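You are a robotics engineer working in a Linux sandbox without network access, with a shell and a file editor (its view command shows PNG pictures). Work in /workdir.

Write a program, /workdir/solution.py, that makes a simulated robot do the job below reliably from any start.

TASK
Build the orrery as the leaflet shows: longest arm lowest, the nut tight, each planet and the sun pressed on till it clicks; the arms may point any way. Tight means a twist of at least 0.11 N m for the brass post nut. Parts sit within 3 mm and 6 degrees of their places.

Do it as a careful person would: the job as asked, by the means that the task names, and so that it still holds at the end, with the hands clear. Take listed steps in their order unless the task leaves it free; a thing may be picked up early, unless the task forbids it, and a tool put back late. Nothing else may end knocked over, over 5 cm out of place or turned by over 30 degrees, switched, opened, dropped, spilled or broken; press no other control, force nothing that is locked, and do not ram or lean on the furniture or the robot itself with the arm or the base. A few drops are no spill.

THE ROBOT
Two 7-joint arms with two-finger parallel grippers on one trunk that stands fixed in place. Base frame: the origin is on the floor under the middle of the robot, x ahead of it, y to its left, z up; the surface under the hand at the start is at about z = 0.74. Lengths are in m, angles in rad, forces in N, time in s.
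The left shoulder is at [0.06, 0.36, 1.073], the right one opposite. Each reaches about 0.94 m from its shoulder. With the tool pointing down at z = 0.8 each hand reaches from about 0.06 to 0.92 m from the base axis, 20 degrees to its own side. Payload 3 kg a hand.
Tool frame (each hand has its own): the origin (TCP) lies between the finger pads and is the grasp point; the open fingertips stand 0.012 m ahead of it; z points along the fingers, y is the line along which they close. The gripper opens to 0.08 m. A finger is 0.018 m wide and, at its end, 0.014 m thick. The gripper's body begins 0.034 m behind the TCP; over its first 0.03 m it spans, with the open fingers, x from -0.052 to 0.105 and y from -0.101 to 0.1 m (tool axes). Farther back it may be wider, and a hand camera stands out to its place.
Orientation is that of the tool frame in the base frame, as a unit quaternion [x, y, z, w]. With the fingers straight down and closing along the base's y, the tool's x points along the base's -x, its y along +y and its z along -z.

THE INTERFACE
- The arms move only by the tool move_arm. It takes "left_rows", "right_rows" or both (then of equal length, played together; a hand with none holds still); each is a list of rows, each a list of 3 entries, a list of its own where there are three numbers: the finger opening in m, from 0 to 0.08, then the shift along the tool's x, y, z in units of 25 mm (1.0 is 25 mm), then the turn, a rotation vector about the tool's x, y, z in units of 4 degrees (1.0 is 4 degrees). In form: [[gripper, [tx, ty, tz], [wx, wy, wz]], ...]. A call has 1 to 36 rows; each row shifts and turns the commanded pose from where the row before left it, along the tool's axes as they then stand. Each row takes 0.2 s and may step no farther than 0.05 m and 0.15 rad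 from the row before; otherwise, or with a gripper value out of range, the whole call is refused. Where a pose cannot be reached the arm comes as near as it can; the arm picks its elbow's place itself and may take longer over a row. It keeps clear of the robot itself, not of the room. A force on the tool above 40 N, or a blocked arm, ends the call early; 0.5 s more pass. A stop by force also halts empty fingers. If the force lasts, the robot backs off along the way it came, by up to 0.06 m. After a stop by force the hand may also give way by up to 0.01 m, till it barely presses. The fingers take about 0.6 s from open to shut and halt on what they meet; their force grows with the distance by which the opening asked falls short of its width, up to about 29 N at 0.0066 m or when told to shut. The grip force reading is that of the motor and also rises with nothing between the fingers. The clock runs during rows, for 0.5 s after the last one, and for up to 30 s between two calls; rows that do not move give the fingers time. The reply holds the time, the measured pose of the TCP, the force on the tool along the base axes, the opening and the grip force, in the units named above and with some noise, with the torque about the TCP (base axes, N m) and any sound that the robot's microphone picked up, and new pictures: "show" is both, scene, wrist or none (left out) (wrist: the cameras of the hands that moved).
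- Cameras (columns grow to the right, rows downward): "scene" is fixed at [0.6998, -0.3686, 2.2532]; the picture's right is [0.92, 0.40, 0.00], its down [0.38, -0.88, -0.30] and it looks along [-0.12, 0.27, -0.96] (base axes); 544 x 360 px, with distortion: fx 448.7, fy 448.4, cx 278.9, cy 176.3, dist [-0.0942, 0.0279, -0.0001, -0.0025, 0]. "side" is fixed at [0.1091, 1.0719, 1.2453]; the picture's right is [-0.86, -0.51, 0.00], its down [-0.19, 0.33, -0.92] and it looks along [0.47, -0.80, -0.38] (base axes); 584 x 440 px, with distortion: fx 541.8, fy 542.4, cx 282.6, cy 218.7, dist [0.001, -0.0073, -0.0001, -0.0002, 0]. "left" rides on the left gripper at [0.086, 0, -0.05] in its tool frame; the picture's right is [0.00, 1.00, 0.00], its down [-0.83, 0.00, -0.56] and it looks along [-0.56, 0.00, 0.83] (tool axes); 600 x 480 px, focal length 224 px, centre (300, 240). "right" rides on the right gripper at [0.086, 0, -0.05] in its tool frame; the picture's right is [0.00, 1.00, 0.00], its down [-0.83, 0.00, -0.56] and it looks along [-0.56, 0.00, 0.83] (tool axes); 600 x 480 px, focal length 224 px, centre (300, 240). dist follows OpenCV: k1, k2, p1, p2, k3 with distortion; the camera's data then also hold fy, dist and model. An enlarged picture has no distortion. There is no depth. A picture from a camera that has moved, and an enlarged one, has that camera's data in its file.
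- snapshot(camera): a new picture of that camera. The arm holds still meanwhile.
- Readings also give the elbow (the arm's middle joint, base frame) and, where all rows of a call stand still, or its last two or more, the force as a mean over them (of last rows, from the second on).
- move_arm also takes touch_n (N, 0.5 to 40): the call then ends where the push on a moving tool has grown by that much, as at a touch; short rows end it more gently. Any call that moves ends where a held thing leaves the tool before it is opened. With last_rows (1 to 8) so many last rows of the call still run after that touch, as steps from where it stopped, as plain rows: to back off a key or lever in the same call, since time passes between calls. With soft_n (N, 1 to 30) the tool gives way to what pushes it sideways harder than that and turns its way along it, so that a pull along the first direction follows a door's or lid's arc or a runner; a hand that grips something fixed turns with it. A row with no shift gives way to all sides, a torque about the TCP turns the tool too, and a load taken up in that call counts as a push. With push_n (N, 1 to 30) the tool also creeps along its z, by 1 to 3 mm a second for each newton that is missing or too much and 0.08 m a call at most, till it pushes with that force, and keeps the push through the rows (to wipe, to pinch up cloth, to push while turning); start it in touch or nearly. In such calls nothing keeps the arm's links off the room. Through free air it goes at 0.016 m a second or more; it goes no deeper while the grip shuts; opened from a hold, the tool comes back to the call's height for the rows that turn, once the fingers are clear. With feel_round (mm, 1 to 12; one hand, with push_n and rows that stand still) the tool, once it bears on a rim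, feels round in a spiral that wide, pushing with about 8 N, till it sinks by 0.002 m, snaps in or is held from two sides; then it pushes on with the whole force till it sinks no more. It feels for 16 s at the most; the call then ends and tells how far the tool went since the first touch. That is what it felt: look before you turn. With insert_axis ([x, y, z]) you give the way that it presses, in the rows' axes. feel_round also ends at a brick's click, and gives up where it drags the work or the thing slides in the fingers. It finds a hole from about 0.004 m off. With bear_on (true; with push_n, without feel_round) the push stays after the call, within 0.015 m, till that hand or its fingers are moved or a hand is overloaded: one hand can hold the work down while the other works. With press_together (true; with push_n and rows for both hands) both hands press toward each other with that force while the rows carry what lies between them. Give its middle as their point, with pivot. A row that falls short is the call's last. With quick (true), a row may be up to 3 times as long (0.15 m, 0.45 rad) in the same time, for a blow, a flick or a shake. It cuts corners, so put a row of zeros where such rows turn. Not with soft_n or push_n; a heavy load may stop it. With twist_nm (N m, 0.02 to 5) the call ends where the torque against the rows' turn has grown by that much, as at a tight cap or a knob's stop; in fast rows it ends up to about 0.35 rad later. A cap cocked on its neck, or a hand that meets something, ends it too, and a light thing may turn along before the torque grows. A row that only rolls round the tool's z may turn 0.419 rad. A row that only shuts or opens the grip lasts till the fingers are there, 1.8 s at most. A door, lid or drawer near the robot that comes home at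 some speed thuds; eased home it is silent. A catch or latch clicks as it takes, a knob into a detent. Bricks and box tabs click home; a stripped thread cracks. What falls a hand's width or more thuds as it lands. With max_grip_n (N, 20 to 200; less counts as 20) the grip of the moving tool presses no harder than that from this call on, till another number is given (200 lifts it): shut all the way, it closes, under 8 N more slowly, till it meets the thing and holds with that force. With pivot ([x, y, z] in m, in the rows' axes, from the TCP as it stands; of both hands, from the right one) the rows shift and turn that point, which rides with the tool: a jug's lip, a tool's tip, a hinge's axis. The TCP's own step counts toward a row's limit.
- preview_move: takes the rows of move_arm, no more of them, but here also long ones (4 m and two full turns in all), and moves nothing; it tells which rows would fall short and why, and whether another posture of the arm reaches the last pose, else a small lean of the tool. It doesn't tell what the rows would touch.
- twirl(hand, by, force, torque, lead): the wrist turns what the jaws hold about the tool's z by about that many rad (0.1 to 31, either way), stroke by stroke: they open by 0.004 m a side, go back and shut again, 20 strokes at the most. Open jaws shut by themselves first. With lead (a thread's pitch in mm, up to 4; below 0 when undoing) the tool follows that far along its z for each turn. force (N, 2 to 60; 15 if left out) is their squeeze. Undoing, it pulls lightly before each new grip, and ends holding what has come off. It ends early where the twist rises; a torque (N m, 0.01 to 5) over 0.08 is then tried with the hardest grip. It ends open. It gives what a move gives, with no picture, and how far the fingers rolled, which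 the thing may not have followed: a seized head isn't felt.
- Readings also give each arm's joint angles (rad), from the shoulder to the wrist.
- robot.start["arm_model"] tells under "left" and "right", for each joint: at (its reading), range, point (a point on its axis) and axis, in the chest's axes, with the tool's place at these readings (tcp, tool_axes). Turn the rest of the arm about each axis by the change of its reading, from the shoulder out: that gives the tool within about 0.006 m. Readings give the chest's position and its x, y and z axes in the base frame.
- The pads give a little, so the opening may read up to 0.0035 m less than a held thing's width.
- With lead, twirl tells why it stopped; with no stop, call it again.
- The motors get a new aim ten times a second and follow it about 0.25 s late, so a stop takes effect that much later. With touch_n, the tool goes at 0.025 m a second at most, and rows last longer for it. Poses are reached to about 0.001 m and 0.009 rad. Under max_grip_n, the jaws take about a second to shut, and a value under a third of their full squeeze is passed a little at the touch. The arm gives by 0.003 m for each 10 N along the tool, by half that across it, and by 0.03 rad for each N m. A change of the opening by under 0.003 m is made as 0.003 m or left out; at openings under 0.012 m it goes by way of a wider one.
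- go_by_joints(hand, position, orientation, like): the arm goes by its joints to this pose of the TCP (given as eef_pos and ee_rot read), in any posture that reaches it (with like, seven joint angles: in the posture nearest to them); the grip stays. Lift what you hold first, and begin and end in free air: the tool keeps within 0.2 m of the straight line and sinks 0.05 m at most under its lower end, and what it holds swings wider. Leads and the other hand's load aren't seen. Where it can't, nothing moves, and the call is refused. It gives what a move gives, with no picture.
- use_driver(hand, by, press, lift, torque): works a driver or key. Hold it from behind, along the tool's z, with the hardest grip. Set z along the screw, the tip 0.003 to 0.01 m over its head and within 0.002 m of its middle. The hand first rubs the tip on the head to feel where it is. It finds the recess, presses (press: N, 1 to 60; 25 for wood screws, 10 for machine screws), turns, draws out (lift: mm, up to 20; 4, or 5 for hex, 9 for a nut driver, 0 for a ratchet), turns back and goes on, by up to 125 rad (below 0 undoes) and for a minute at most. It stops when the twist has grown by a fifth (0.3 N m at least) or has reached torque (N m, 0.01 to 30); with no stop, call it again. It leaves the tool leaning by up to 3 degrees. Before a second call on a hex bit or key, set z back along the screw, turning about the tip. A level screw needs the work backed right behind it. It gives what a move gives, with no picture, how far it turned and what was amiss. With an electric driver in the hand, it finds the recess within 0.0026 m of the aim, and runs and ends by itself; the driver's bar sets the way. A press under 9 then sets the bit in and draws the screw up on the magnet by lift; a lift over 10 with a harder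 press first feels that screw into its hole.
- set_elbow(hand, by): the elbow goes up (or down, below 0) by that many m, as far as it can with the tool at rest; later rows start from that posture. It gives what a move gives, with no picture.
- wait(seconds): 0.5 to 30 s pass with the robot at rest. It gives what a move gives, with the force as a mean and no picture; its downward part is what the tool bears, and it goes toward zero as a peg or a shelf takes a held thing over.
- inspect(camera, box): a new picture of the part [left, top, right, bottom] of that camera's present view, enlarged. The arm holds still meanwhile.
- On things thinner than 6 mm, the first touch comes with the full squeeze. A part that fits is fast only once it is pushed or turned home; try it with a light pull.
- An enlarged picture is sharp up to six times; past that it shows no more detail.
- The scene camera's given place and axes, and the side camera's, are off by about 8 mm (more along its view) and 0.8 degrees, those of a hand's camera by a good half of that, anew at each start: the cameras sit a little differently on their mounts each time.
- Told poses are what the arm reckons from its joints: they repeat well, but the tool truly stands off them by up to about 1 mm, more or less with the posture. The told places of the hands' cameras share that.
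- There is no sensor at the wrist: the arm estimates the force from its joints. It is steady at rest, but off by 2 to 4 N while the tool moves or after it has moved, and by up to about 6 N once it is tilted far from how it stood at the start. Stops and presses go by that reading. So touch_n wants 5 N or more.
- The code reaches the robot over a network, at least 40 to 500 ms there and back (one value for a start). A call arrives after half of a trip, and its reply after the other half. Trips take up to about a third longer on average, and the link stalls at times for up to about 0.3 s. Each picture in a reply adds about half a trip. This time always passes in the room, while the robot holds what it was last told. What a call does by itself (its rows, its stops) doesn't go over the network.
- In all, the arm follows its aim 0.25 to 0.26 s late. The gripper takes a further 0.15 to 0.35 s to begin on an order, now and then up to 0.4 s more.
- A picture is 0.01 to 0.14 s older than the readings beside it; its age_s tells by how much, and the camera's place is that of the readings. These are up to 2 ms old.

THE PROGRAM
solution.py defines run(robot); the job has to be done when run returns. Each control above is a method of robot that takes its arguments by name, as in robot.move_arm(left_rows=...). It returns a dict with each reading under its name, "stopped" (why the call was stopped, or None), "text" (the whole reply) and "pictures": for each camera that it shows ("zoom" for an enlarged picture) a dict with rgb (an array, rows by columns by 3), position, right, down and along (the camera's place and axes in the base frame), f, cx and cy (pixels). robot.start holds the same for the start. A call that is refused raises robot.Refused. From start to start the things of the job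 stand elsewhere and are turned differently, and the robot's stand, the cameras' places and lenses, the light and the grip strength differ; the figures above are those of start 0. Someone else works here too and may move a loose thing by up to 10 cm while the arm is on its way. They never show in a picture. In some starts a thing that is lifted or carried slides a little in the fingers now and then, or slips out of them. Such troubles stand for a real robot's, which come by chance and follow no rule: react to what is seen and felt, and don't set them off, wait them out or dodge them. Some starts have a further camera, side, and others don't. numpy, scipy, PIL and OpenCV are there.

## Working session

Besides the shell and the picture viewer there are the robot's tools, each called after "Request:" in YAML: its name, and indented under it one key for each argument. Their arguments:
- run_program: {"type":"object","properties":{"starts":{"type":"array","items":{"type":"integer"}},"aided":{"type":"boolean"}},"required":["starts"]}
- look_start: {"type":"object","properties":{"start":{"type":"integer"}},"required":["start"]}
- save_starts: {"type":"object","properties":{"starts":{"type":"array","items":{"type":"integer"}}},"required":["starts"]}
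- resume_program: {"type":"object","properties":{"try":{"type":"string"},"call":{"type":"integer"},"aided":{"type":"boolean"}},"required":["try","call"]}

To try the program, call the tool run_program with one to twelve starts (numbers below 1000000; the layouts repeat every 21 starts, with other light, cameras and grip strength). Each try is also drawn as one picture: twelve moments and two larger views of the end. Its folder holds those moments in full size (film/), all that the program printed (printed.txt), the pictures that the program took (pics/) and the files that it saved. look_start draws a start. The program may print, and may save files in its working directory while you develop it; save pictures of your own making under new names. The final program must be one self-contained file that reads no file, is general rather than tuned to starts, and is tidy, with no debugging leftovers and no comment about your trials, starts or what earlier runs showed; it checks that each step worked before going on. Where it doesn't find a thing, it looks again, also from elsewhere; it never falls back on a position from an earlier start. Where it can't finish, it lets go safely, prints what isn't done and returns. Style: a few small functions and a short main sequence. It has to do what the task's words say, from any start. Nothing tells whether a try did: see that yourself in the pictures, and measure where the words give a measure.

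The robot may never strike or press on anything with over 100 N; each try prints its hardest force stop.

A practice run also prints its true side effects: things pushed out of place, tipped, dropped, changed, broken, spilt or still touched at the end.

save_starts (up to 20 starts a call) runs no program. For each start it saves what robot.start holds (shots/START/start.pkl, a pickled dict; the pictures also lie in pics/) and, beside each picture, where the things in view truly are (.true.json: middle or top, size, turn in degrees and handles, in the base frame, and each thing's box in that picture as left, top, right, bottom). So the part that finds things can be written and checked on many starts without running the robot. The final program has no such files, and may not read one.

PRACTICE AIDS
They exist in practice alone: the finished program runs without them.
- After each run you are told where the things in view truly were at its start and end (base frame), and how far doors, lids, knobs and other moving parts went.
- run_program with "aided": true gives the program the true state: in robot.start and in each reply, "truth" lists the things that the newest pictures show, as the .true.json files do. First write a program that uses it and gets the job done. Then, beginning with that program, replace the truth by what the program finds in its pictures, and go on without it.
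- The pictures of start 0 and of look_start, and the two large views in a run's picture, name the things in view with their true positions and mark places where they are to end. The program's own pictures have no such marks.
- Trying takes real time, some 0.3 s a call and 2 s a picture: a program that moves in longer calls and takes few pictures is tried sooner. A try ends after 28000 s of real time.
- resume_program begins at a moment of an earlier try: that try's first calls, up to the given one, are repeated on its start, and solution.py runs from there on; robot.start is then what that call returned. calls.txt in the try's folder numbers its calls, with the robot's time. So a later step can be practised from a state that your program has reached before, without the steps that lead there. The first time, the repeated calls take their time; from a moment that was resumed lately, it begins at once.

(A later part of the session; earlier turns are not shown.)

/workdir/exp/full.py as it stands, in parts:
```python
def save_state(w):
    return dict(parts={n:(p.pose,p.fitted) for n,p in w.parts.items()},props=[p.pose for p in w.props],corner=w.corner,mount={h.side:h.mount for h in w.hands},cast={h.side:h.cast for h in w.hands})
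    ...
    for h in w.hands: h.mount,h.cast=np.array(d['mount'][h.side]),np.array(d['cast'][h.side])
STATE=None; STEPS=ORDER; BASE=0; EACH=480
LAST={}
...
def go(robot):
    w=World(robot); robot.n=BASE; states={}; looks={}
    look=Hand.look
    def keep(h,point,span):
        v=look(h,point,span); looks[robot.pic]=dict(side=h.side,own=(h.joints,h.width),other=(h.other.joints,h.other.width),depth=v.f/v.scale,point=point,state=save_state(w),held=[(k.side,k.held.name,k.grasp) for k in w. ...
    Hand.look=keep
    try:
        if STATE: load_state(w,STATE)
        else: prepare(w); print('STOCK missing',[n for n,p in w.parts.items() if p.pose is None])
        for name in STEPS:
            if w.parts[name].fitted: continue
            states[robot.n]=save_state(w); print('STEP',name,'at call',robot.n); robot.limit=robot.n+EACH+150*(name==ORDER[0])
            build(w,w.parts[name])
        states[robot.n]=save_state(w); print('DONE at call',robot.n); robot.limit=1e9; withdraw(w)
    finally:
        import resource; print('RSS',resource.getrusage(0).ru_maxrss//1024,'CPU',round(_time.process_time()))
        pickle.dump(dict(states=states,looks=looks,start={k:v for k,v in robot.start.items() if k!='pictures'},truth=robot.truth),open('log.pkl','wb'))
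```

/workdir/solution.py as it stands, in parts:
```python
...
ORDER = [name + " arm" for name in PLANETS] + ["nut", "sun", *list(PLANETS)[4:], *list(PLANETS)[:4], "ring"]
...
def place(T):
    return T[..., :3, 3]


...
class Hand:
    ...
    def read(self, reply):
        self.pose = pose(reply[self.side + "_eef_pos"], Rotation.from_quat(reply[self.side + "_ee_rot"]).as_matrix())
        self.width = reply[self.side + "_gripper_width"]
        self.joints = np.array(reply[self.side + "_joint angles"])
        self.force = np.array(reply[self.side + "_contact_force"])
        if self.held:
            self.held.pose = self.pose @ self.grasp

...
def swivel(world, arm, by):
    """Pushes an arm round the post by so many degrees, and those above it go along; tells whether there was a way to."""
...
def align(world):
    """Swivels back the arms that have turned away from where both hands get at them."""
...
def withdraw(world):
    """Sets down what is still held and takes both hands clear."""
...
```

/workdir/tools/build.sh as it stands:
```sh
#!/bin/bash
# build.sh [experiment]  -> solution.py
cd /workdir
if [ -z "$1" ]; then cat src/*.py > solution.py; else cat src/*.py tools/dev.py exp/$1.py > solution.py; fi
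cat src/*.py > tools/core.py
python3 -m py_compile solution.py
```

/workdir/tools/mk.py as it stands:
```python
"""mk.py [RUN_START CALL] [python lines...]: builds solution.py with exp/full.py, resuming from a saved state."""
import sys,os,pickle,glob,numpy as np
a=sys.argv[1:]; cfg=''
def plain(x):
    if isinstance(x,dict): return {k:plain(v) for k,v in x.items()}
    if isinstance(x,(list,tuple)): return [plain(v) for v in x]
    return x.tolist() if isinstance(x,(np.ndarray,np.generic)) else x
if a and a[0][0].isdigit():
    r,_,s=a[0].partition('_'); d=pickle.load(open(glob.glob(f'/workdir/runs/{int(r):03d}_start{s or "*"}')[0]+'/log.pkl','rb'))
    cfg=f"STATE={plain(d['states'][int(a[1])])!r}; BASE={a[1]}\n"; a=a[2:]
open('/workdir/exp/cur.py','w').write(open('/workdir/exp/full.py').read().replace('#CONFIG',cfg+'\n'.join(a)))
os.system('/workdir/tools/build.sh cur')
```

```bash
cd /workdir && cat src/50_world.py
```

```text
# ---------------------------------------------------------------- what is where

@dataclass
class Joint:
    """What a part goes onto, its seat in that thing's frame, its own leading point and how deep that goes."""
    base: Thing
    seat: np.ndarray
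    tip: np.ndarray
    depth: float


class World:
    """The hands, and what is known of the room and the parts; until it is seen, the hands keep well off."""

    def __init__(self, robot):
        self.robot, self.parts, self.props = robot, make_parts(), make_props()
        self.hands = self.left, self.right = Hand(robot, "left", self), Hand(robot, "right", self)
        self.left.other, self.right.other = self.right, self.left
        self.stand, self.corner, self.anchor, self.skew = self.parts["stand"], None, None, np.zeros(3)
        self.room = make_room(0.28, place(self.right.pose)[1] - 0.105)
        self.unseen = [Thing("unseen", "unseen", [block([0.2, -1, 0], [2, 2, 0.90])], np.eye(4))]
        self.random, self.setbacks, self.told = np.random.default_rng(0), 0, ""

    def things(self, *but):
        return [t for t in [self.room, *self.unseen, *self.props, *self.parts.values()] if t.pose is not None and t not in but]

    def loose(self):
        return [self.parts[name] for name in ORDER if not self.parts[name].fitted]

    def covers(self, *shown):
        """The other parts, which may hide these in a picture; of the stand, only its post."""
        post = Thing("post", "stand", self.stand.solids[1:], self.stand.pose)
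        parts = [part for part in self.parts.values() if part.pose is not None and part not in shown]
        return [post if part is self.stand else part for part in parts]

    def floor(self, points):
        """The height of the table, a tray, the leaflet's plate or the dial under these points."""
        heights, low = np.full(points.shape[:-1], TABLE_Z), points * [1, 1, 0] + (TABLE_Z + 0.002) * UP
        for thing in (t for t in self.things() if t.kind in ("tray", "leaflet", "stand")):
            heights[thing.solids[0].gap(carried(inv(thing.pose), low)) < 0] = TABLE_Z + 2 * thing.solids[0].half[2]
        return heights

    def note(self, trouble):
        print(f"Trying again: {trouble}.")
        self.setbacks += 1

    def jitter(self, count):
        """Chance costs that make a step's repeat differ from the attempt that failed."""
        return 0.6 * min(self.setbacks, 4) * self.random.random(count)

    def eased(self, mark):
        """A mark that a match has to reach, lower after each setback."""
        return mark * (1 - 0.06 * min(self.setbacks, 4))

    def nearest_hands(self, point):
        return sorted(self.hands, key=lambda hand: norm(point - hand.linkage.points[0]))

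    def joint(self, part):
        name = part.name.split()[0]
        if part.kind == "arm":
            height = COLLAR_HEIGHT + HUB_HEIGHT * list(PLANETS).index(name)
            return Joint(self.stand, pose(height * UP, spin(PLANETS[name][-1])), np.zeros(3), POST_HEIGHT - height)
        if part.kind == "planet":
            arm, tip = self.parts[name + " arm"], -(part.solids[0].half[0] + PEG_LENGTH) * UP
            return Joint(arm, pose(socket_top(arm) - tip - PIN_LENGTH * UP), tip, PIN_LENGTH)
        if part.kind == "nut":
            return Joint(self.stand, pose(SHOULDER_HEIGHT * UP), np.zeros(3), POST_HEIGHT - SHOULDER_HEIGHT)
        if part.kind == "sun":
            return Joint(self.parts["nut"], pose((NUT_HEIGHT + SUN_FLAT) * UP), -SUN_FLAT * UP, NUT_PIN_HEIGHT - NUT_HEIGHT)
        return Joint(self.parts["saturn"], pose(0.001 * UP), np.zeros(3), 0.01)

    def seat(self, part):
        """The pose that a part has in the finished orrery, but for a turn about its own axis."""
        joint = self.joint(part)
        return joint.base.pose @ joint.seat

    def mouth(self, part):
        """The point at which a part first meets what it goes onto."""
        joint = self.joint(part)
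        return carried(self.seat(part), joint.tip + joint.depth * UP)

    def planned(self, part):
        """The pose that a part is to have, once all below it is on."""
        return part.pose if part.fitted or part is self.stand else self.planned(self.joint(part).base) @ self.joint(part).seat

    def under_arms(self, points):
        """Whether the points lie in the part of the table over which most arms are to stand."""
        way = (points - place(self.stand.pose))[..., :2]
        return (norm(way, axis=-1) < 0.27) & (way[..., 0] < 0.04 - 0.6 * abs(way[..., 1]))

    def round_post(self, degrees):
        """The shifts of a pose that swivel it round the post."""
        return self.stand.pose @ pose(np.zeros(3), spin(degrees)) @ inv(self.stand.pose)

    def riders(self, arm):
        """An arm on the post with all that swivels along: the arms above it and their planets."""
        names = list(PLANETS)[ORDER.index(arm.name):]
        return [part for part in self.parts.values() if part.fitted and part.name.split()[0] in names]

    def ghosts(self, before=None):
        """The parts that are still to go on, up to a given one, in their places; the arms give or take a few degrees."""
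        parts = [self.parts[name] for name in ORDER[:ORDER.index(before.name) if before else None]]
        return [part.at(self.planned(part) @ pose(np.zeros(3), spin(turned))) for part in parts if not part.fitted
                for turned in ((-4, 4) if part.kind == "arm" else (0,))]


def socket_top(arm):
    return arm.solids[-1].centre + SOCKET_HEIGHT / 2 * UP


def find_border(views, first, second, inward):
    """Of the lines on the table between these points, the one with the greatest rise in lightness inward."""
    lines, score = np.linspace(first, second, 60, axis=1), 0
    for view in views:
        inner, outer = view.pixel(lines + inward), view.pixel(lines - inward)
        rise = (sample(view.tone, inner) - sample(view.tone, outer)).sum(-1)
        score += np.median(rise * view.inside(inner) * view.inside(outer), axis=1)
    return lines[cv2.blur(score[:, None], (1, 5)).argmax(), 0]


def measure_room(world, views):
    """Finds the table's front edge and the wall beside it."""
    steps = np.arange(0, 0.4, 0.002)[:, None]
    starts = [0.2, -0.4, TABLE_Z] + steps * [1, 0, 0]
    front = find_border(views, starts, starts + [0, 0.8, 0], np.array([0.005, 0, 0]))[0]
    starts = [front + 0.03, -0.8, TABLE_Z] + steps * [0, 1, 0]
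    wall = find_border(views[1:], starts, starts + [0.45, 0, 0], np.array([0, -0.008, 0]))[1] + 0.012
    world.corner, world.room = np.array([front, wall, TABLE_Z]), make_room(front, wall)


def find_cast(world, view):
    """Takes the camera's colour cast from the bare table."""
    pixels = view.pixel(world.corner + np.column_stack(grid(np.arange(0.02, 0.35, 0.01), np.arange(0.05, 1.2, 0.01), [0])))
    shades = sample(view.shades, pixels[view.inside(pixels)])[:, :2]
    view.hand.cast = np.median(shades[norm(shades - [-0.06, 0.03], axis=1) < 0.15], 0)


def look_at(world, point, span, elevation=90, distance=0.41, **wishes):
    """A picture of the point, by the nearer hand if it is free and can take it, else by the other."""
    for hand in world.nearest_hands(point):
        if not hand.held:
            with suppress(NoWay):
                if norm(place(hand.other.pose)[:2] - point[:2]) < 0.3:
                    hand.other.park()
                hand.face(point, elevation, distance, **wishes)
                return hand.look(point, span)
    raise NoWay(f"no camera gets a view of {np.round(point, 3)}")


def survey(world, span):
    """Pictures from above that cover the table's working part."""
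    views, across = [], np.arange(1.16, 0.1, -0.45 * span)
    for k, y in enumerate(across):
        for x in np.arange(0.28 * span, 0.56, 0.66 * span)[::(-1) ** k]:
            with suppress(NoWay):
                views.append(look_at(world, world.corner + [x, y, 0], span))
    return views


def find_props(world, views):
    """Finds the trays, the leaflet and the cloth, each in its part of the table."""
    ranges = [([0.1, 0.8], [0.35, 1.2]), ([0.1, 0.15], [0.35, 0.55]), ([0.25, 0.45], [0.55, 0.9]), ([0.05, 1.2], [0.4, 1.55])]
    for thing, (low, high) in zip(world.props, ranges):
        thing.pose = search_prop(thing, views, world.corner[:2] + low, world.corner[:2] + high)
    if any(thing.pose is None for thing in world.props[:3]):
        raise Failed("the trays and the leaflet are not all in view")


def find_stand(world, views):
    """Finds the stand near the point that one of the pictures was taken of; tells whether it is there."""
    found = [(*find_dial(view, view.point * [1, 1, 0] + (TABLE_Z + DIAL_HEIGHT) * UP, 0.16), view) for view in views]
    dial, match, view = max(found, key=lambda each: each[1])
    if match > 0.5:
        world.stand.pose = pose(view.on_level(view.pixel(dial), TABLE_Z + DIAL_HEIGHT) - DIAL_HEIGHT * UP)
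    return match > 0.5


def find_parts(world, views, parts):
    """Looks for these parts afresh all over the table, the large ones first."""
    for part in parts:
        part.pose = None
    for part in sorted(parts, key=lambda p: -norm(p.bounds.half) if p.kind != "nut" else -0.026):
        T, mark = search(world, part, views, world.corner + [-0.03, 0.01, 0], world.corner + [0.68, 1.35, 0])
        part.pose = T if mark > LIKELY else None


def take_stock(world):
    """Measures the room, sets the cameras right and finds all that lies on the table."""
    for hand in world.hands:
        hand.travel(hand.home)
    first = [hand.look(place(hand.pose), 1.0) for hand in world.hands]
    measure_room(world, first)
    world.unseen.append(Thing("unseen", "unseen", [block([world.corner[0] + 0.43, -1, 0], [2, 2, 1.02])], np.eye(4)))
    for view in first:
        find_cast(world, view)
    views = survey(world, 0.44 - 0.06 * world.setbacks)
    find_props(world, views)
    if not find_stand(world, views):
        raise Failed("the stand is not in view")
    for hand in world.hands:
        calibrate(hand, world.stand)
    for view in first + views:
        view.remount(view.hand.mount)
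    measure_room(world, first)
    find_props(world, views)
    world.unseen = []
    find_parts(world, views, world.loose())


def two_looks(world, point, span, *elevations):
    """Close pictures of a point from two sides, or from one where there is no second."""
    views = [look_at(world, point, span, elevations[0], 0.17 + 0.4 * span)]
    with suppress(NoWay):
        views.append(look_at(world, point, span, elevations[1], 0.17 + 0.4 * span, unlike=views[0].eye))
    return views


def look_closely(world, part):
    """Measures a loose part, and takes the wall to be no nearer than that; tells whether it is about where it was."""
    views = two_looks(world, carried(part.pose, part.bounds.centre), 2 * norm(part.bounds.half) + 0.06, 45, 60)
    anchor = carried(part.pose, part.solids[0].centre)
    T, mark = search(world, part, views, anchor - 0.022, anchor + 0.022)
    if part.kind == "planet" and mark > LIKELY:
        T, mark = find_peg(part.at(T), views, world.covers(part), held=False)
    if mark > SURE:
        part.pose = pose(place(T), axes(part.pose)) if part.kind == "sun" else T
        world.room = make_room(world.corner[0], min(world.corner[1], (beads_at(T, part.beads) @ [0, 1, 0, -1]).min()))
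    return mark > SURE


def find(world, part):
    """Finds a loose part: where it was last, round about there, all over the table, and at last with all the others."""
    last = None if part.pose is None else place(part.pose)
    if last is not None and look_closely(world, part):
        return
    for span in (None, 0.44, 0.26)[last is None:]:
        part.pose, part.shunned = None, []
        if span:
            views = survey(world, span)
        else:
            spot = np.append(last[:2], TABLE_Z)
            views = [look_at(world, spot, 0.5)]
            views.append(look_at(world, spot, 0.5, 60, unlike=views[0].eye))
        for _ in range(3):
            find_parts(world, views, world.loose() if span == 0.26 else [part])
            if part.pose is None:
                break
            if look_closely(world, part):
                return
            part.shunned.append(carried(part.pose, part.solids[0].centre))
    part.pose, part.shunned = None, []
    raise Missing(f"the {part.name} is nowhere to be seen")


def measure_arm(world, arm, views, most):
    """Measures how an arm on the post points; it may have swivelled by at most so many degrees, and leans as the lowest does."""
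    planet, turns, fits = world.parts[arm.name.split()[0]], np.arange(-most, most, 0.5), []
    on_top = [replace(planet.solids[0], centre=place(world.joint(planet).seat))] if planet.clicked or planet.fitted else []
    whole, lowest = Thing(arm.name, "arm", arm.solids + on_top), world.parts[ORDER[0]]
    droop = spin(DROOP, toward(heading(lowest.pose[:3, 0]) + 90 + turns * (arm is lowest)))
    seeds = pose(place(world.seat(arm)) + 0.0013 * UP, droop @ spin(heading(arm.pose[:3, 0]) + turns))
    evidence, others = Evidence(whole, views), world.covers(arm, planet)
    scores = evidence.score(seeds)
    for k in {scores.argmax(), (scores - abs(turns) / 80).argmax()}:
        patch = Patch(whole.at(seeds[k]), np.zeros(3), spread=(0.3, 0.3, 0.3, 1, 1.5, 2))
        T, mark = polish(patch, views, evidence, others, 0.005)
        fits.append((mark - 0.1 * min(abs(turns[k]) / 20, 1), T))
    mark, arm.pose = max(fits, key=lambda fit: fit[0])


def review(world):
    """Measures from above where the stand is now and how the arms on it point; till then the hands keep well over it."""
    world.unseen = [Thing("unseen", "unseen", [drum(-1, 0.17, 0.33)], world.stand.pose)]
    try:
        for elevation in (90, 70, 60):
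            view = look_at(world, carried(world.stand.pose, 0.1 * UP), 0.54, elevation, 0.3)
            if find_stand(world, [view]):
                break
        else:
            raise Missing("the stand is nowhere to be seen")
    finally:
        world.unseen = []
    for part in (world.parts[name] for name in ORDER if world.parts[name].fitted):
        if part.kind == "arm":
            measure_arm(world, part, [view], 180)
        else:
            part.pose = world.seat(part)
```

```bash
cd /workdir && cat src/30_hand.py
```

```text
# ---------------------------------------------------------------- the hands

class Linkage:
    """The joints of one arm; postures come in stacks, one to a row."""

    def __init__(self, start, side):
        model = start["arm_model"][side]
        chest, frame = np.array(start["chest position"]), np.array(start["chest axes"])
        self.zero, self.limits = np.array(model["at"]), np.array(model["range"]).T
        self.points = chest + np.array(model["point"] + [model["tcp"]]) @ frame
        self.axes = unit(np.array(model["axis"]) @ frame)
        self.tool = (np.array(model["tool_axes"]) @ frame).T
        self.sense = -np.sign(self.axes[0, 2])

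    def forward(self, q):
        """The joints' points and axes, and the tool's pose."""
        R, points, pivots = np.eye(3)[None], [np.tile(self.points[0], (len(q), 1))], []
        for k, step in enumerate(turn((q - self.zero).T[..., None] * self.axes[:, None])):
            R = R @ step
            pivots.append(R @ self.axes[k])
            points.append(points[-1] + R @ (self.points[k + 1] - self.points[k]))
        return np.stack(points[:7], 1), np.stack(pivots, 1), pose(points[7], R @ self.tool)

    def solve(self, poses):
        """Postures with the elbow upright for these poses, and how far they stay off the joints' ends."""
        bearing = np.radians(heading(place(poses) - 0.2 * axis(poses) - self.points[0]))
        twist = np.arctan2(-poses[:, 1, 0] - poses[:, 0, 1], poses[:, 1, 1] - poses[:, 0, 0])
        q = np.tile([0, 0, 0, 2.0, 0, 1.1, 0], (len(poses), 1))
        q[:, 0], q[:, 6] = -self.sense * bearing, self.sense * (twist - bearing)
        for _ in range(20):
            points, pivots, now = self.forward(q)
            miss = np.hstack([place(poses) - place(now), 0.2 * rotvec(axes(poses @ inv(now)))])
            slope = np.concatenate([np.cross(pivots, place(now)[:, None] - points), 0.2 * pivots], 2)
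            slope[:, 2] = 0
            step = np.linalg.solve(slope @ slope.transpose(0, 2, 1) + 1e-4 * np.eye(7), slope @ miss[..., None])[..., 0]
            q = q + step / np.maximum(1, abs(step).max(1, keepdims=True) / 0.4)
        middle = self.limits.mean(0)
        q = (q - middle + np.pi) % (2 * np.pi) - np.pi + middle
        room = np.column_stack([q - self.limits[0], self.limits[1] - q, q[:, 3] - 0.6, 2.0 - abs(q[:, 4])]).min(1)
        return q, np.where(norm(miss, axis=1) < 0.001, room, -1)

    def beads(self, q):
        """Balls round the links from the upper arm to the wrist, and the tool's pose."""
        points, pivots, T = self.forward(q)
        shoulder, bend, elbow, wrist = points.transpose(1, 0, 2)[1:5]
        back, side = self.sense * pivots[:, 4], -self.sense * pivots[:, 5]
        balls = [(shoulder + part * (bend - shoulder), 0.09) for part in (0.25, 0.5, 0.75, 1)]
        balls += [(shoulder + aside * pivots[:, 1], 0.095) for aside in (-0.05, 0.05)]
        balls += [(elbow, 0.11), (wrist + 0.38 * back, 0.09), (wrist + 0.29 * back, 0.07),
                  (wrist + 0.21 * back + 0.02 * side, 0.07), (wrist + 0.11 * back + 0.07 * side, 0.055),
                  (wrist + 0.07 * side, 0.07), (wrist, 0.068)]
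        balls += [(place(T) - depth * axis(T), 0.053) for depth in (0.185, 0.22, 0.255)]
        return np.stack([np.column_stack([centre, np.full(len(q), r)]) for centre, r in balls], 1), T


class Hand:
    """One arm with its gripper and its camera."""

    def __init__(self, robot, side, world):
        self.robot, self.side, self.world = robot, side, world
        self.sign = 1 if side == "left" else -1
        self.linkage = Linkage(robot.start, side)
        self.home = pose([0.34, 0.38 * self.sign, 1.12], tool(0))
        self.mount, self.cast = np.zeros(6), np.zeros(2)
        self.other = self.held = self.grasp = None
        self.read(robot.start)
        self.aim, self.opening = self.pose, min(self.width, 0.08)
        self.parked = self.body(self.linkage.solve(self.home[None])[0][0])

    def read(self, reply):
        self.pose = pose(reply[self.side + "_eef_pos"], Rotation.from_quat(reply[self.side + "_ee_rot"]).as_matrix())
        self.width = reply[self.side + "_gripper_width"]
        self.joints = np.array(reply[self.side + "_joint angles"])
        self.force = np.array(reply[self.side + "_contact_force"])
        if self.held:
            self.held.pose = self.pose @ self.grasp

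    def call(self, control, **arguments):
        """Works one of the robot's controls for this hand; tells why it stopped early, if it did."""
        try:
            reply = getattr(self.robot, control)(**arguments)
        except self.robot.Refused as refusal:
            self.aim = self.pose
            raise NoWay(f"the {self.side} arm: {refusal}") from None
        self.world.told += reply["text"]
        for hand in (self, self.other):
            hand.read(reply)
        if reply["stopped"] or norm(place(self.aim) - place(self.pose)) > 0.02:
            self.aim = self.pose
        for hand in (self, self.other):
            if hand.held and (hand.width < 0.002 or hand is self and "left the tool" in (reply["stopped"] or "")):
                part, hand.held, hand.opening = hand.held, None, 0.03
                raise Dropped(f"the {part.name} has left the fingers")
        return reply["stopped"]

    def body(self, q=None, opening=None):
        """The arm and its gripper as things to keep clear of."""
        beads, T = self.linkage.beads((self.joints if q is None else q)[None])
        base = [ball(self.linkage.points[0] - depth * UP, 0.1) for depth in (0, 0.12, 0.24)]
        return [Thing("arm", "robot", [ball(b[:3], b[3]) for b in beads[0]] + base, np.eye(4)),
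                gripper(self.width if opening is None else opening).at(T[0])]

    def obstacles(self):
        return self.world.things(self.held) + self.other.body()

    def check(self, poses, opening, things, load=None):
        """Postures for these poses, and by how much each is clear of the things; -1 where it is out of reach."""
        beads = gripper(opening).beads
        gaps = gaps_at(poses, beads if load is None else np.vstack([beads, load]), things)
        q, free = np.zeros((len(poses), 7)), np.flatnonzero(gaps > 0)
        if len(free):
            q[free], room = self.linkage.solve(poses[free])
            links = clearance(self.linkage.beads(q[free])[0], things)
            gaps[free] = np.where(room > 0.06, np.minimum.reduce([gaps[free], links, room / 20]), -1)
        return q, gaps

    def check_way(self, goals, way, opening, things, least):
        """Like check, but for the whole straight way from each goal back to goal + way; only those over least count."""
        q, gaps = self.check(goals, opening, things)
        for part in np.linspace(1, 0, int(norm(way, axis=-1).max() / 0.018) + 2)[:-1]:
            left = np.flatnonzero(gaps > least)
            if len(left):
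                gaps[left] = np.minimum(gaps[left], self.check(shifted(goals, part * way)[left], opening, things)[1])
        return q, gaps

    def load(self):
        return beads_at(self.grasp, self.held.beads) if self.held else None

    def gaps(self, postures, things):
        """How far the arm with its load stays from each thing in these postures; and the tool's poses."""
        links, poses = self.linkage.beads(postures)
        beads = gripper(self.width).beads
        beads = beads_at(poses, np.vstack([beads, self.load()]) if self.held else beads)
        return np.minimum(clearances(beads, things), clearances(links, things)), poses

    def stops(self, goal, spare):
        """Poses to go by, with their postures and costs: the present one, the goal, some round both and spare ones by chance.

        A load is to stay low over the table."""
        steps = [rise * UP for rise in (0.04, 0.09, 0.15, 0.23, 0.32)]
        steps += [0.07 * toward(a) + rise * UP for a in range(0, 360, 60) for rise in (0.01, 0.16)]
        half = pose((place(self.pose) + place(goal)) / 2 * [0.85, 1, 0] + 1.08 * UP, tool(-20 * self.sign))
        stops = [self.pose, goal, half, self.home] + [shifted(end, step) for end in (self.pose, goal) for step in steps]
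        random = self.world.random
        for end in (self.pose, goal):
            x = random.normal([0, 0, -0.06, 0, 0, 0], [0.06, 0.06, 0.06, 0.2, 0.2, 0.4], (spare, 6)) * random.random((spare, 1))
            stops += list(shifted(nudged(end, x, np.zeros(3)), 0.15 * random.random((spare, 1)) ** 2 * UP))
        stops = np.array(stops)
        q, room = self.linkage.solve(stops)
        q[0], room[0] = self.joints, 1
        costs = np.array([0, 0, 0.5, 0.5] + [0.2 + 8 * norm(step[:2]) for step in steps] * 2 + [0.8] * 2 * spare)
        if self.held:
            x, _, z = carried(stops @ self.grasp, self.held.bounds.centre).T
            costs += 2 * (x < self.world.corner[0] + 0.05) + 6 * np.maximum(z - max(z[:2]), 0)
        return stops, q, np.where(room > 0.03, costs, np.inf)

    def route(self, goal, barred, spare):
        """The shortest way to the goal that keeps clear, by more the farther from both ends; as poses with postures."""
        things, (stops, q, costs) = self.obstacles(), self.stops(goal, spare)
        at_ends, marks = np.clip(self.gaps(q[:2], things)[0], [-1, -0.004], 0.004), CAMERA_AT * [[0], [1]]

        def clear(postures):
            gaps, poses = self.gaps(postures, things)
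            gone = norm(carried(poses, marks) - carried(stops[:2], marks)[:, None], axis=-1).max(-1)
            return (gaps > np.minimum((at_ends[..., None] + 0.15 * gone).min(1), 0.018) - 0.001).all(0)

        apart, passed = abs(q[:, None] - q).max(2), set()
        costs = np.where(clear(q), costs, np.inf) + 0.3 * apart + 3 * norm(place(stops)[:, None] - place(stops), axis=2) + 0.01
        for start, end in barred:
            costs[np.ix_(abs(q - start).max(1) < 0.4, abs(q - end).max(1) < 0.4)] = np.inf
        for _ in range(250):
            before, way = dijkstra(costs, indices=0, return_predecessors=True)[1], [1]
            if before[1] < 0:
                break
            while way[0]:
                way.insert(0, before[way[0]])
            for a, b in zip(way, way[1:]):
                if (a, b) not in passed and not clear(np.linspace(q[a], q[b], int(apart[a, b] / 0.04) + 3)).all():
                    costs[a, b] = np.inf
                    costs[:, b] += 0.03
                    break
                passed.add((a, b))
            else:
                return list(zip(stops[way[1:]], q[way[1:]]))
        return []

    def swing_to(self, goal, q, longest=0.9):
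        """Goes by the joints in short legs, for on a long one the tool may swing wide; by rows where that is refused."""
        postures = np.linspace(self.joints, q, int(abs(q - self.joints).max() / longest) + 2)[1:]
        for T, posture in zip([*self.linkage.forward(postures)[2][:-1], goal], postures):
            try:
                self.aim = T
                stopped = self.call("go_by_joints", hand=self.side, position=place(T).tolist(), like=posture.tolist(),
                                    orientation=Rotation.from_matrix(axes(T)).as_quat().tolist())
            except NoWay:
                stopped = self.swing_to(T, posture, longest / 2) if longest > 0.5 else self.move(T, 0.06)
            if stopped:
                raise Failed(f"the {self.side} arm was stopped: {stopped}")
            if norm(place(self.pose) - place(T)) > 0.005:
                raise NoWay(f"the {self.side} arm falls short")

    def travel(self, goal):
        """Goes through free air to the goal; by another way where the robot does not go along."""
        barred = []
        for spare in (0, 30, 60, 60):
            way = self.route(goal, barred, spare)
            try:
                for stop, q in way:
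                    self.swing_to(stop, q)
                if way:
                    return
            except NoWay:
                barred.append((self.joints, q))
        raise NoWay(f"the {self.side} hand finds no clear way to {np.round(place(goal), 3)}")

    def travel_to_one(self, poses):
        """Goes to the first of these poses that it can get to."""
        for goal in islice(poses, 6):
            with suppress(NoWay):
                return self.travel(goal)
        raise NoWay(f"the {self.side} hand finds no room")

    def roomy(self, poses):
        """Those of the poses in which the hand and its load are well clear of everything."""
        return poses[self.check(poses, self.width, self.obstacles(), self.load())[1] > 0.018]

    def park(self):
        """Gets out of the other hand's way: to its home, or with a part in the fingers to low over its tray."""
        spot = place(self.world.props[self.sign < 0].pose) + [0.03, 0.05 * self.sign, 0] if self.held else place(self.home)
        if not self.held and norm(place(self.pose) - spot) > 0.02:
            self.travel(self.home)
        if self.held and norm((place(self.pose) - spot)[:2]) > 0.02:
            heights, turned, righted = grid(np.arange(0.07, 0.36, 0.04), [0, 45, -45, 90, -90, 180], [0, 0.5, 1])
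            R = spin(turned) @ turn(righted[:, None] * rotvec(swing(axis(self.pose), -UP))) @ axes(self.pose)
            costs = 25 * heights + abs(turned) / 90 + righted + self.world.jitter(len(R))
            self.travel_to_one(self.roomy(pose(spot + heights[:, None] * UP, R)[np.argsort(costs)]))

    def play(self, poses, **options):
        """Goes through the poses, in the steps that the robot resolves; tells why it stopped early, if it did."""
        rows = []
        for T in poses:
            step = inv(self.aim) @ T
            shift, twist = np.round(place(step), 4), 2 * np.round(rotvec(axes(step)) / 2, 4)
            rows.append([self.opening, (shift / 0.025).tolist(), (twist / np.radians(4)).tolist()])
            self.aim = self.aim @ pose(shift, turn(twist))
        return self.call("move_arm", **{self.side + "_rows": rows}, **options)

    def move(self, goal, speed=0.1, **options):
        """A short straight move."""
        way, twist = place(goal) - place(self.aim), rotvec(axes(goal @ inv(self.aim)))
        n = min(36, int(max(norm(way) / (0.2 * speed), norm(twist) / 0.06)) + 1)
        parts = np.arange(1, n + 1)[:, None] / n
        return self.play(pose(place(self.aim) + parts * way, turn(parts * twist) @ axes(self.aim)), **options)

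    def grip(self, opening):
        self.opening = float(np.clip(opening, 0, 0.08))
        self.play([self.aim] * 2)

    def let_go(self):
        """Opens a little and draws the fingers back."""
        self.held = None
        self.grip(max(self.width + RELEASE + 0.002, ROD_OPENING))
        self.move(shifted(self.aim, -RETREAT * axis(self.aim)), 0.06)

    def look(self, point, span):
        """A picture, enlarged so that it shows about that span round the point."""
        v = carried(inv(self.pose @ pose(CAMERA_AT, CAMERA_AXES) @ pose(self.mount[:3])), point)
        half = np.array([300, 240]) * np.clip(223.5 * span * norm(v) / v[2] ** 2 / 480, 1 / 6, 1)
        middle = np.clip([300, 240] + 223.5 * v[:2] / v[2], half, [600, 480] - half)
        box = [int(round(b)) for b in (*(middle - half), *(middle + half))]
        return View(self.robot.inspect(camera=self.side, box=box)["pictures"]["zoom"], self, point)

    def viewpoints(self, point, elevation, distance, things, yaw=None, unlike=None):
        """Poses with a clear view of the point, the best first: about as wished, or well apart from the eye unlike."""
        yaws, elevations, distances, raised = grid(YAWS, np.arange(90, 0, -10), distance * np.array([1, 1.25, 1.6]), [0, 14, 28])
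        R = tool(yaws, 55.8 - elevations + raised)
        eyes = point - distances[:, None] * (spin(yaws) @ spin(elevations, [0, 1, 0]))[..., 0]
        poses = pose(eyes - R @ CAMERA_AT, R)
        costs = abs(elevations - elevation) / 15 + 5 * (distances / distance - 1) + abs(raised - 14) / 40
        costs += norm(rotvec(axes(poses @ inv(self.pose))), axis=1) / 2 + norm(place(poses) - place(self.pose), axis=1)
        costs += self.world.jitter(len(costs))
        if yaw is not None:
            costs += angle(toward(yaws), toward(yaw)) / 15
        if unlike is not None:
            costs += np.maximum(abs(angle(eyes - point, unlike - point) - 90) - 25, 0) / 8
        for batch in np.array_split(np.argsort(costs)[:1200], 12):
            batch = batch[self.check(poses[batch], self.width, things, self.load())[1] > 0.018]
            yield from poses[batch[in_sight(eyes[batch], point, [t for t in things if t.kind != "unseen"], 0.028)][:3]]

    def face(self, point, elevation, distance, **wishes):
        """Brings the camera to a clear view of the point."""
        self.travel_to_one(self.viewpoints(point, elevation, distance, self.obstacles(), **wishes))
```

```bash
cd /workdir && python3 - <<'E'
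s=open('exp/full.py').read()
s=s.replace("STATE=None; STEPS=ORDER; BASE=0; EACH=480","STATE=None; STEPS=ORDER; BASE=0; EACH=480; AFTER=0")
s=s.replace("""robot.limit=1e9; withdraw(w)
""","""robot.limit=1e9
        if AFTER:
            robot.limit=robot.n+300; w.setbacks=0; by=(1 if place(w.stand.pose)[0]*1000%2<1 else -1)*45
            print('STEP swiveltest at call',robot.n,by)
            swivel(w,w.parts[ORDER[0]],by) or swivel(w,w.parts[ORDER[0]],-by); states[robot.n]=save_state(w); align(w); states[robot.n]=save_state(w)
            inner=w.parts[['mars arm','earth arm','venus arm','jupiter arm','saturn arm'][int(place(w.stand.pose)[1]*1000)%5]]; print('INNER',inner.name)
            swivel(w,inner,15) or swivel(w,inner,-15); states[robot.n]=save_state(w); w.setbacks=2; align(w); states[robot.n]=save_state(w); print('TESTED at call',robot.n)
        robot.limit=1e9; withdraw(w)
""")
open('exp/full.py','w').write(s)
E
python3 tools/mk.py "AFTER=1" && tail -25 solution.py && rm -rf /tmp/src_065 && cp -r src /tmp/src_065
```

```text
AFTER=1
def go(robot):
    w=World(robot); robot.n=BASE; states={}; looks={}
    look=Hand.look
    def keep(h,point,span):
        v=look(h,point,span); looks[robot.pic]=dict(side=h.side,own=(h.joints,h.width),other=(h.other.joints,h.other.width),depth=v.f/v.scale,point=point,state=save_state(w),held=[(k.side,k.held.name,k.grasp) for k in w.hands if k.held]); return v
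    Hand.look=keep
    try:
        if STATE: load_state(w,STATE)
        else: prepare(w); print('STOCK missing',[n for n,p in w.parts.items() if p.pose is None])
        for name in STEPS:
            if w.parts[name].fitted: continue
            states[robot.n]=save_state(w); print('STEP',name,'at call',robot.n); robot.limit=robot.n+EACH+150*(name==ORDER[0])
            build(w,w.parts[name])
        states[robot.n]=save_state(w); print('DONE at call',robot.n); robot.limit=1e9
        if AFTER:
            robot.limit=robot.n+300; w.setbacks=0; by=(1 if place(w.stand.pose)[0]*1000%2<1 else -1)*45
            print('STEP swiveltest at call',robot.n,by)
            swivel(w,w.parts[ORDER[0]],by) or swivel(w,w.parts[ORDER[0]],-by); states[robot.n]=save_state(w); align(w); states[robot.n]=save_state(w)
            inner=w.parts[['mars arm','earth arm','venus arm','jupiter arm','saturn arm'][int(place(w.stand.pose)[1]*1000)%5]]; print('INNER',inner.name)
            swivel(w,inner,15) or swivel(w,inner,-15); states[robot.n]=save_state(w); w.setbacks=2; align(w); states[robot.n]=save_state(w); print('TESTED at call',robot.n)
        robot.limit=1e9; withdraw(w)
    finally:
        import resource; print('RSS',resource.getrusage(0).ru_maxrss//1024,'CPU',round(_time.process_time()))
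        pickle.dump(dict(states=states,looks=looks,start={k:v for k,v in robot.start.items() if k!='pictures'},truth=robot.truth),open('log.pkl','wb'))
```

```bash
cd /workdir && cat src/10_geometry.py src/15_things.py
```

```text
"""Builds the orrery in the leaflet's order: the arms, the nut, the sun, the planets and the ring."""
from contextlib import suppress
from dataclasses import dataclass, field, replace
from functools import cached_property, lru_cache
from itertools import islice, product

import cv2
import numpy as np
from numpy.linalg import inv, norm
from scipy.sparse.csgraph import dijkstra
from scipy.spatial.transform import Rotation

UP = np.array([0.0, 0.0, 1.0])
TOOL_DOWN = np.diag([-1.0, 1.0, -1.0])
CAMERA_AT = np.array([0.086, 0.0, -0.05])
CAMERA_AXES = np.array([[0.0, -0.8269, -0.5623], [1.0, 0.0, 0.0], [0.0, -0.5623, 0.8269]])
YAWS = np.arange(-180, 180, 15)

TABLE_Z, TRAY_Z = 0.740, 0.749
DIAL_HEIGHT, DIAL_RINGS = 0.019, (0.0647, 0.0446)
COLLAR_HEIGHT, SHOULDER_HEIGHT, POST_HEIGHT = 0.040, 0.129, 0.141
HUB_HEIGHT, SOCKET_HEIGHT, PEG_LENGTH, PIN_LENGTH = 0.011, 0.012, 0.011, 0.0075
NUT_HEIGHT, NUT_PIN_HEIGHT, SUN_RADIUS, SUN_FLAT = 0.030, 0.0405, 0.020, 0.0192
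LIKELY, SURE = 0.5, 0.58
TORQUE, DROOP = 0.2, 2.6
HOVER, LEAD_IN, SKIM, RETREAT, RELEASE, ROD_OPENING = 0.06, 0.022, 0.01, 0.045, 0.009, 0.015
# how far the tool is to lean from a part's own axis, so that the hand's camera sees it go on
LEANS = {"arm": 0, "nut": 35, "sun": 20, "planet": 34, "ring": 10}

# the arm's colour, length and height, the ball's colours and radius, and the way the arm is to point
PLANETS = {"neptune": ("blue", 0.223, 0.118, "blue", 0.0105, 180),
           "uranus": ("teal", 0.199, 0.107, "teal", 0.011, -150),
           "saturn": ("yellow", 0.164, 0.094, "yellow", 0.013, 150),
           "jupiter": ("brown", 0.124, 0.080, "brown cream", 0.016, -150),
           "mars": ("red", 0.098, 0.077, "red", 0.0075, 150),
           "earth": ("green", 0.078, 0.064, "sea shoal shore land", 0.0095, -150),
           "venus": ("white", 0.058, 0.053, "white", 0.009, 0),
           "mercury": ("grey", 0.040, 0.044, "grey", 0.007, 150)}
ORDER = [name + " arm" for name in PLANETS] + ["nut", "sun", *list(PLANETS)[4:], *list(PLANETS)[:4], "ring"]

# logarithms of red over green, of blue over green and of the lightness, against the table's; the lightness's spread
COLOURS = {"table": (0, 0, 0, 0.4), "wood": (0.25, -0.35, 0, 0.4), "paper": (0.06, -0.05, 0.35, 0.25),
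           "cloth": (-0.35, 0.41, -0.5, 0.5), "navy": (-0.11, 0.35, -0.9, 0.5), "brass": (0.27, -0.93, -0.2, 0.8),
           "blue": (-0.26, 0.77, -0.45, 0.6), "teal": (-0.7, -0.02, -0.1, 0.5), "yellow": (0.21, -0.78, 0, 0.5),
           "brown": (0.41, -0.43, -0.3, 0.35), "red": (0.8, -0.2, -0.4, 0.5), "green": (-0.72, -0.52, -0.35, 0.5),
           "white": (0.08, -0.11, 0.25, 0.3), "grey": (0.045, 0.005, -0.22, 0.25), "cream": (0.12, -0.25, 0.25, 0.3),
           "orange": (0.62, -1.18, -0.3, 0.6), "sea": (-0.52, 0.32, -0.5, 0.4), "shoal": (-0.66, 0.17, -0.5, 0.4),
           "shore": (-0.7, -0.2, -0.5, 0.4), "land": (-0.62, -0.45, -0.5, 0.4),
           "glint": (0.1, -0.53, 0.55, 0.25), "dull": (0.21, -0.6, -0.3, 0.5)}
BRASS = "brass glint dull"


class Failed(Exception):
    """A step did not work."""


class NoWay(Failed):
    """A hand cannot get where it should."""


class Missing(Failed):
    """A part cannot be found."""


class Dropped(Failed):
    """The held part has left the fingers."""


# ---------------------------------------------------------------- geometry

def unit(v):
    return v / np.maximum(norm(v, axis=-1, keepdims=True), 1e-12)


def turn(rotvecs):
    w = np.asarray(rotvecs, float)
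    return Rotation.from_rotvec(w.reshape(-1, 3).copy()).as_matrix().reshape(w.shape + (3,))


def rotvec(R):
    return Rotation.from_matrix(R).as_rotvec()


def spin(degrees, axis=UP):
    return turn(np.radians(degrees)[..., None] * np.asarray(axis))


def swing(a, b):
    """The shortest turn that takes direction a to b."""
    axis = np.cross(a, b)
    return turn(unit(axis + 1e-9) * np.arctan2(norm(axis, axis=-1), (a * b).sum(-1))[..., None])


def angle(a, b):
    return np.degrees(np.arccos(np.clip((unit(a) * unit(b)).sum(-1), -1, 1)))


def heading(v):
    return np.degrees(np.arctan2(v[..., 1], v[..., 0]))


def toward(degrees):
    a = np.radians(degrees)
    return np.stack([np.cos(a), np.sin(a), 0 * a], -1)


def tool(yaw, pitch=0.0):
    """Fingers down, the camera facing yaw; a pitch leans the fingertips that way too."""
    return spin(yaw) @ spin(pitch, [0, -1, 0]) @ TOOL_DOWN


def pose(p, R=np.eye(3)):
    """A pose as a 4 x 4 matrix, or a stack of them."""
    p = np.asarray(p, float)
    T = np.zeros(np.broadcast_shapes(p.shape[:-1], R.shape[:-2]) + (4, 4))
    T[..., :3, :3], T[..., :3, 3], T[..., 3, 3] = R, p, 1
    return T


def place(T):
    return T[..., :3, 3]


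def axes(T):
    return T[..., :3, :3]


def axis(T):
    return T[..., :3, 2]


def shifted(T, by):
    return pose(place(T) + by, axes(T))


def carried(T, points):
    """Points given in the frame T, in the frame that T is given in."""
    points = np.asarray(points, float)
    return points @ np.swapaxes(axes(T), -1, -2) + (place(T)[..., None, :] if points.ndim > 1 else place(T))


def nudged(T, x, about):
    """The pose shifted by x[:3] and turned by x[3:] about a point, all in its own frame."""
    R = turn(x[..., 3:])
    return T @ pose(x[..., :3] + about - R @ about, R)


def grid(*values):
    """All combinations of the values, one column each."""
    return [column.ravel() for column in np.meshgrid(*values, indexing="ij")]


def line(a, b):
    return np.linspace(a, b, int(np.clip(norm(b - a) / 0.0007, 3, 60)))


def circle(centre, normal, radius):
    u = unit(np.cross(normal, [0.3, 0.5, 0.8]))
    a = np.linspace(0, 2 * np.pi, int(np.clip(radius / 0.00017, 20, 80)), endpoint=False)[:, None]
    return centre + radius * (np.cos(a) * u + np.sin(a) * np.cross(normal, u))


# ---------------------------------------------------------------- things

@dataclass(eq=False)
class Solid:
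    """A ball, a drum about z or a block, by its middle and its half sizes."""
    kind: str
    centre: np.ndarray
    half: np.ndarray
    colour: str = None
    bore: float = 0.0
    turned: np.ndarray = None

    def spread(self, offsets):
        return self.centre + (offsets if self.turned is None else offsets @ self.turned.T)

    def gap(self, points):
        """The distance to the surface, below 0 inside."""
        d = points - self.centre
        x, y, z = np.moveaxis(abs(d if self.turned is None else d @ self.turned), -1, 0)
        if self.kind == "ball":
            return np.sqrt(x * x + y * y + z * z) - self.half[0]
        if self.kind == "drum":
            r = np.sqrt(x * x + y * y)
            out = [np.maximum(r - self.half[0], self.bore - r if self.bore else -1), z - self.half[2]]
        else:
            out = [x - self.half[0], y - self.half[1], z - self.half[2]]
        return np.sqrt(sum(np.maximum(o, 0) ** 2 for o in out)) + np.minimum(np.maximum.reduce(out), 0)

    def beads(self):
        """Small balls that line the surface from inside, as rows of x, y, z and radius."""
        if self.kind == "ball":
            return np.append(self.centre, self.half[0])[None]
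        r = min(self.half.min(), max(0.002, 0.36 * self.half.min()))
        room = self.half - r
        cells = np.column_stack(grid(*[np.linspace(-1, 1, int(np.ceil(h / r)) + 1) for h in room]))
        cells = cells[abs(cells).max(1) == 1]
        if self.kind == "drum":
            cells[:, :2] = unit(cells[:, :2]) * abs(cells[:, :2]).max(1, keepdims=True)
        return np.column_stack([self.spread(cells * room), np.full(len(cells), r)])

    def probes(self):
        """Where its colour is to show and where not, each as points and a blur; and how much that counts."""
        r = np.sort(self.half)[1]
        if r > 0.03:
            rim = toward(np.arange(0, 360, 12))
            rim /= abs(rim).max(1, keepdims=True) if self.kind == "block" else 1
            return [(self.spread(rim * (self.half + out) + self.half * UP), 0.004) for out in (-0.008, 0.008)], 1
        core, longest = np.zeros((1, 3)), np.eye(3)[self.half.argmax()]
        if self.bore > r / 2:
            core, r = toward(np.arange(0, 360, 30)) * (r + self.bore) / 2, (r - self.bore) / 2
        elif self.half.max() > 2 * r:
            core = np.linspace(-longest, longest, 10) * (self.half.max() - r)
        return [(self.spread(core), 0.5 * r), (self.spread(core), 1.5 * r)], min(r, 0.006) ** 2

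    def edges(self, eye):
        """The curves that may show as edges from the eye."""
        d, r, h = eye - self.centre, self.half[0], self.half[2] * UP
        if self.kind == "block":
            return [self.spread(line(*self.half * np.roll([[-0.97, y, z], [0.97, y, z]], k, 1)))
                    for y, z, k in product((-1, 1), (-1, 1), range(3))]
        if self.kind == "ball":
            k = r * r / (d @ d)
            return [circle(self.centre + k * d, unit(d), r * np.sqrt(1 - k))]
        rims = [circle(self.centre + end, UP, radius) for end in (h, -h) for radius in (r, self.bore) if radius]
        side = np.degrees(np.arccos(min(1, r / norm(d[:2]))))
        return rims + [self.centre + r * toward(heading(d) + a) + line(-0.9 * h, 0.9 * h) for a in (side, -side)]


def ball(centre, radius, colour=None):
    return Solid("ball", np.array(centre, float), np.full(3, radius), colour)


def drum(bottom, top, radius, colour=None, bore=0.0, x=0.0):
    return Solid("drum", np.array([x, 0, (bottom + top) / 2]), np.array([radius, radius, (top - bottom) / 2]),
                 colour, bore)


def block(low, high, colour=None):
    return Solid("block", np.add(low, high) / 2, abs(np.subtract(high, low)) / 2, colour)


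@dataclass(eq=False)
class Thing:
    """Solids in a frame of their own, z up when built; pose is None while its place is not known."""
    name: str
    kind: str
    solids: list
    pose: np.ndarray = None
    clicked: bool = False
    fitted: bool = False
    shunned: list = field(default_factory=list)

    @cached_property
    def beads(self):
        return np.concatenate([solid.beads() for solid in self.solids])

    @cached_property
    def bounds(self):
        reach = np.array([s.half if s.turned is None else abs(s.turned) @ s.half for s in self.solids])
        centres = np.array([s.centre for s in self.solids])
        return block((centres - reach).min(0), (centres + reach).max(0))

    def gap(self, points):
        local = carried(inv(self.pose), points)
        return np.minimum.reduce([solid.gap(local) for solid in self.solids])

    def allows(self, points):
        """Whether the points lie away from where it was looked for in vain."""
        return np.all([norm(points - wrong, axis=-1) > 0.015 for wrong in [np.zeros(3), *self.shunned]], 0)

    def at(self, T):
        return Thing(self.name, self.kind, self.solids, T)


def clearances(beads, things, most=0.03):
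    """How far each row of beads stays from each thing, up to most."""
    gaps = np.full((len(things), len(beads)), most)
    low, high = (beads[..., :3] - beads[..., 3:]).min(1), (beads[..., :3] + beads[..., 3:]).max(1)
    for thing, gap in zip(things, gaps):
        middle, half = carried(thing.pose, thing.bounds.centre), abs(axes(thing.pose)) @ thing.bounds.half + most
        rows = np.flatnonzero(((low < middle + half) & (high > middle - half)).all(1))
        row, column = np.nonzero((abs(beads[rows, :, :3] - middle) < half + beads[rows, :, 3:]).all(2))
        near = beads[rows[row], column]
        np.minimum.at(gap, rows[row], thing.gap(near[:, :3]) - near[:, 3])
    return gaps


def clearance(beads, things, most=0.03):
    return clearances(beads, things, most).min(0, initial=most)


def in_sight(eyes, points, things, skip=0.0007):
    """Whether nothing lies on the line between each eye and its point."""
    way = eyes - points
    steps = np.minimum(skip + np.linspace(0, 1, 60) ** 1.7 * 0.25, norm(way, axis=1, keepdims=True) - 0.03)
    line = points[..., None, :] + unit(way)[:, None] * steps[..., None]
    return clearance(np.concatenate([line, np.zeros_like(line[..., :1])], 2), things, 0.001) > -0.0002


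def beads_at(poses, beads):
    points = carried(poses, beads[:, :3])
    return np.concatenate([points, np.broadcast_to(beads[:, 3:], points.shape[:-1] + (1,))], -1)


def gaps_at(poses, beads, things, most=0.03):
    """How far the beads stay from the things in each of the poses, up to most."""
    batches = np.array_split(poses, len(poses) * len(beads) // 100000 + 1)
    return np.concatenate([clearance(beads_at(batch, beads), things, most) for batch in batches])


def make_parts():
    """The kit's parts by name."""
    parts = [Thing("stand", "stand", [drum(0, DIAL_HEIGHT, 0.075, "navy"), drum(DIAL_HEIGHT, COLLAR_HEIGHT, 0.017),
                                      drum(COLLAR_HEIGHT, SHOULDER_HEIGHT, 0.005),
                                      drum(SHOULDER_HEIGHT, POST_HEIGHT - 0.001, 0.0039),
                                      drum(POST_HEIGHT - 0.001, POST_HEIGHT, 0.003)])]
    for name, (colour, length, height, tints, radius, _) in PLANETS.items():
        parts.append(Thing(name + " arm", "arm", [
            drum(0, HUB_HEIGHT, 0.013, BRASS, 0.0051), block([0.013, -0.005, 0], [length + 0.005, 0.005, 0.004], colour),
            drum(0.004, height - SOCKET_HEIGHT, 0.003, x=length),
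            drum(height - SOCKET_HEIGHT, height, 0.0055, BRASS, 0.0021, x=length)]))
        collar = PIN_LENGTH - PEG_LENGTH - radius
        tip, flange = collar - PIN_LENGTH, [drum(-0.0043, -0.001, 0.016)] * (name == "saturn")
        parts.append(Thing(name, "planet", [ball([0, 0, 0], radius, tints), *flange, drum(collar, 0.001 - radius, 0.004, BRASS),
                                            drum(tip + 0.002, collar, 0.002, BRASS), drum(tip, tip + 0.002, 0.0014)]))
    parts += [Thing("nut", "nut", [drum(0, NUT_HEIGHT, 0.0108, BRASS), drum(NUT_HEIGHT, NUT_PIN_HEIGHT - 0.001, 0.003, BRASS)]),
              Thing("sun", "sun", [ball([0, 0, 0], SUN_RADIUS, "orange")]),
              Thing("ring", "ring", [drum(-0.002, 0.002, 0.0225, "cream", 0.01335)])]
    return {part.name: part for part in parts}


def make_room(front, wall):
    """The table, the wall, which leaves room for the shoulder, the shelf, and the robot's own platform and mast."""
    wall = min(wall, -0.528)
    return Thing("room", "room", [block([front, wall, 0.6], [front + 0.8, 1.6, TABLE_Z]),
                                  block([-1, wall - 0.3, 0], [2, wall, 2]),
                                  block([front + 0.44, wall, 1.38], [2, 1.6, 2]),
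                                  block([front + 0.58, wall, 1.26], [2, 1.6, 2]),
                                  block([-0.2, -0.48, 0.6], [0.17, 0.48, TABLE_Z]), drum(0.6, 2, 0.03, x=-0.163)], np.eye(4))


def make_props():
    """What else lies on the table: a tray on each side, the leaflet and a cloth."""
    props, top = [], TRAY_Z - TABLE_Z
    for name, side in (("left tray", 1), ("right tray", -1)):
        posts = [(-0.1245, 0.06, 0.008), (-0.06, 0.085, 0.008), (0, 0.06, 0.008), (0.055, 0.089, 0.008), (-0.13, 0, 0.004),
                 (0.13, 0, 0.004), (0.13, -0.05, 0.004), (-0.13, -0.1, 0.004), (0.122, 0.074, 0.007 - 0.004 * side)]
        props.append(Thing(name, "tray", [block([-0.159, -0.124, 0], [0.159, 0.124, top], "wood")] + [
            block([x - w, side * y - w, top], [x + w, side * y + w, top + 0.013]) for x, y, w in posts]))
    sheet = Solid("block", np.array([0.0705, 0, 0.133]), np.array([0.1505, 0.21, 0.002]), "paper", turned=spin(-62, [0, 1, 0]))
    plate, strut = block([0, -0.21, 0], [0.2, 0.21, 0.004]), block([0.09, -0.135, 0], [0.2, 0.135, 0.17])
    return props + [Thing("leaflet", "leaflet", [plate, sheet, strut]),
                    Thing("cloth", "cloth", [drum(0, 0.06, 0.11, "cloth"), drum(0, 0.035, 0.125), drum(0, 0.085, 0.09)])]


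def gripper(opening):
    """The gripper at that opening, in the tool's frame, fingers first."""
    return make_gripper(round(1000 * opening) / 2000)


@lru_cache(maxsize=None)
def make_gripper(w):
    fingers = [block([-x, side * w, back], [x, side * (w + thick), front]) for side in (1, -1) for x, thick, back, front
               in ((0.009, 0.015, 0.001, 0.0116), (0.0098, 0.018, -0.012, 0.003), (0.0105, 0.0245, -0.036, -0.010))]
    body = [block([-0.0195, -0.102, -0.06], [0.0195, 0.102, -0.034]), block([-0.024, -0.104, -0.106], [0.024, 0.104, -0.048]),
            block([-0.054, -0.018, -0.084], [-0.02, 0.018, -0.0435]), drum(-0.172, -0.104, 0.047),
            block([-0.03, -0.09, -0.142], [0.03, 0.09, -0.112]), block([0.02, -0.014, -0.1], [0.085, 0.014, -0.07]),
            Solid("block", np.array([0.0905, 0, -0.0645]), np.array([0.0145, 0.0145, 0.0145]), turned=spin(42, [0, 1, 0]))]
    return Thing("gripper", "gripper", fingers + body)
```

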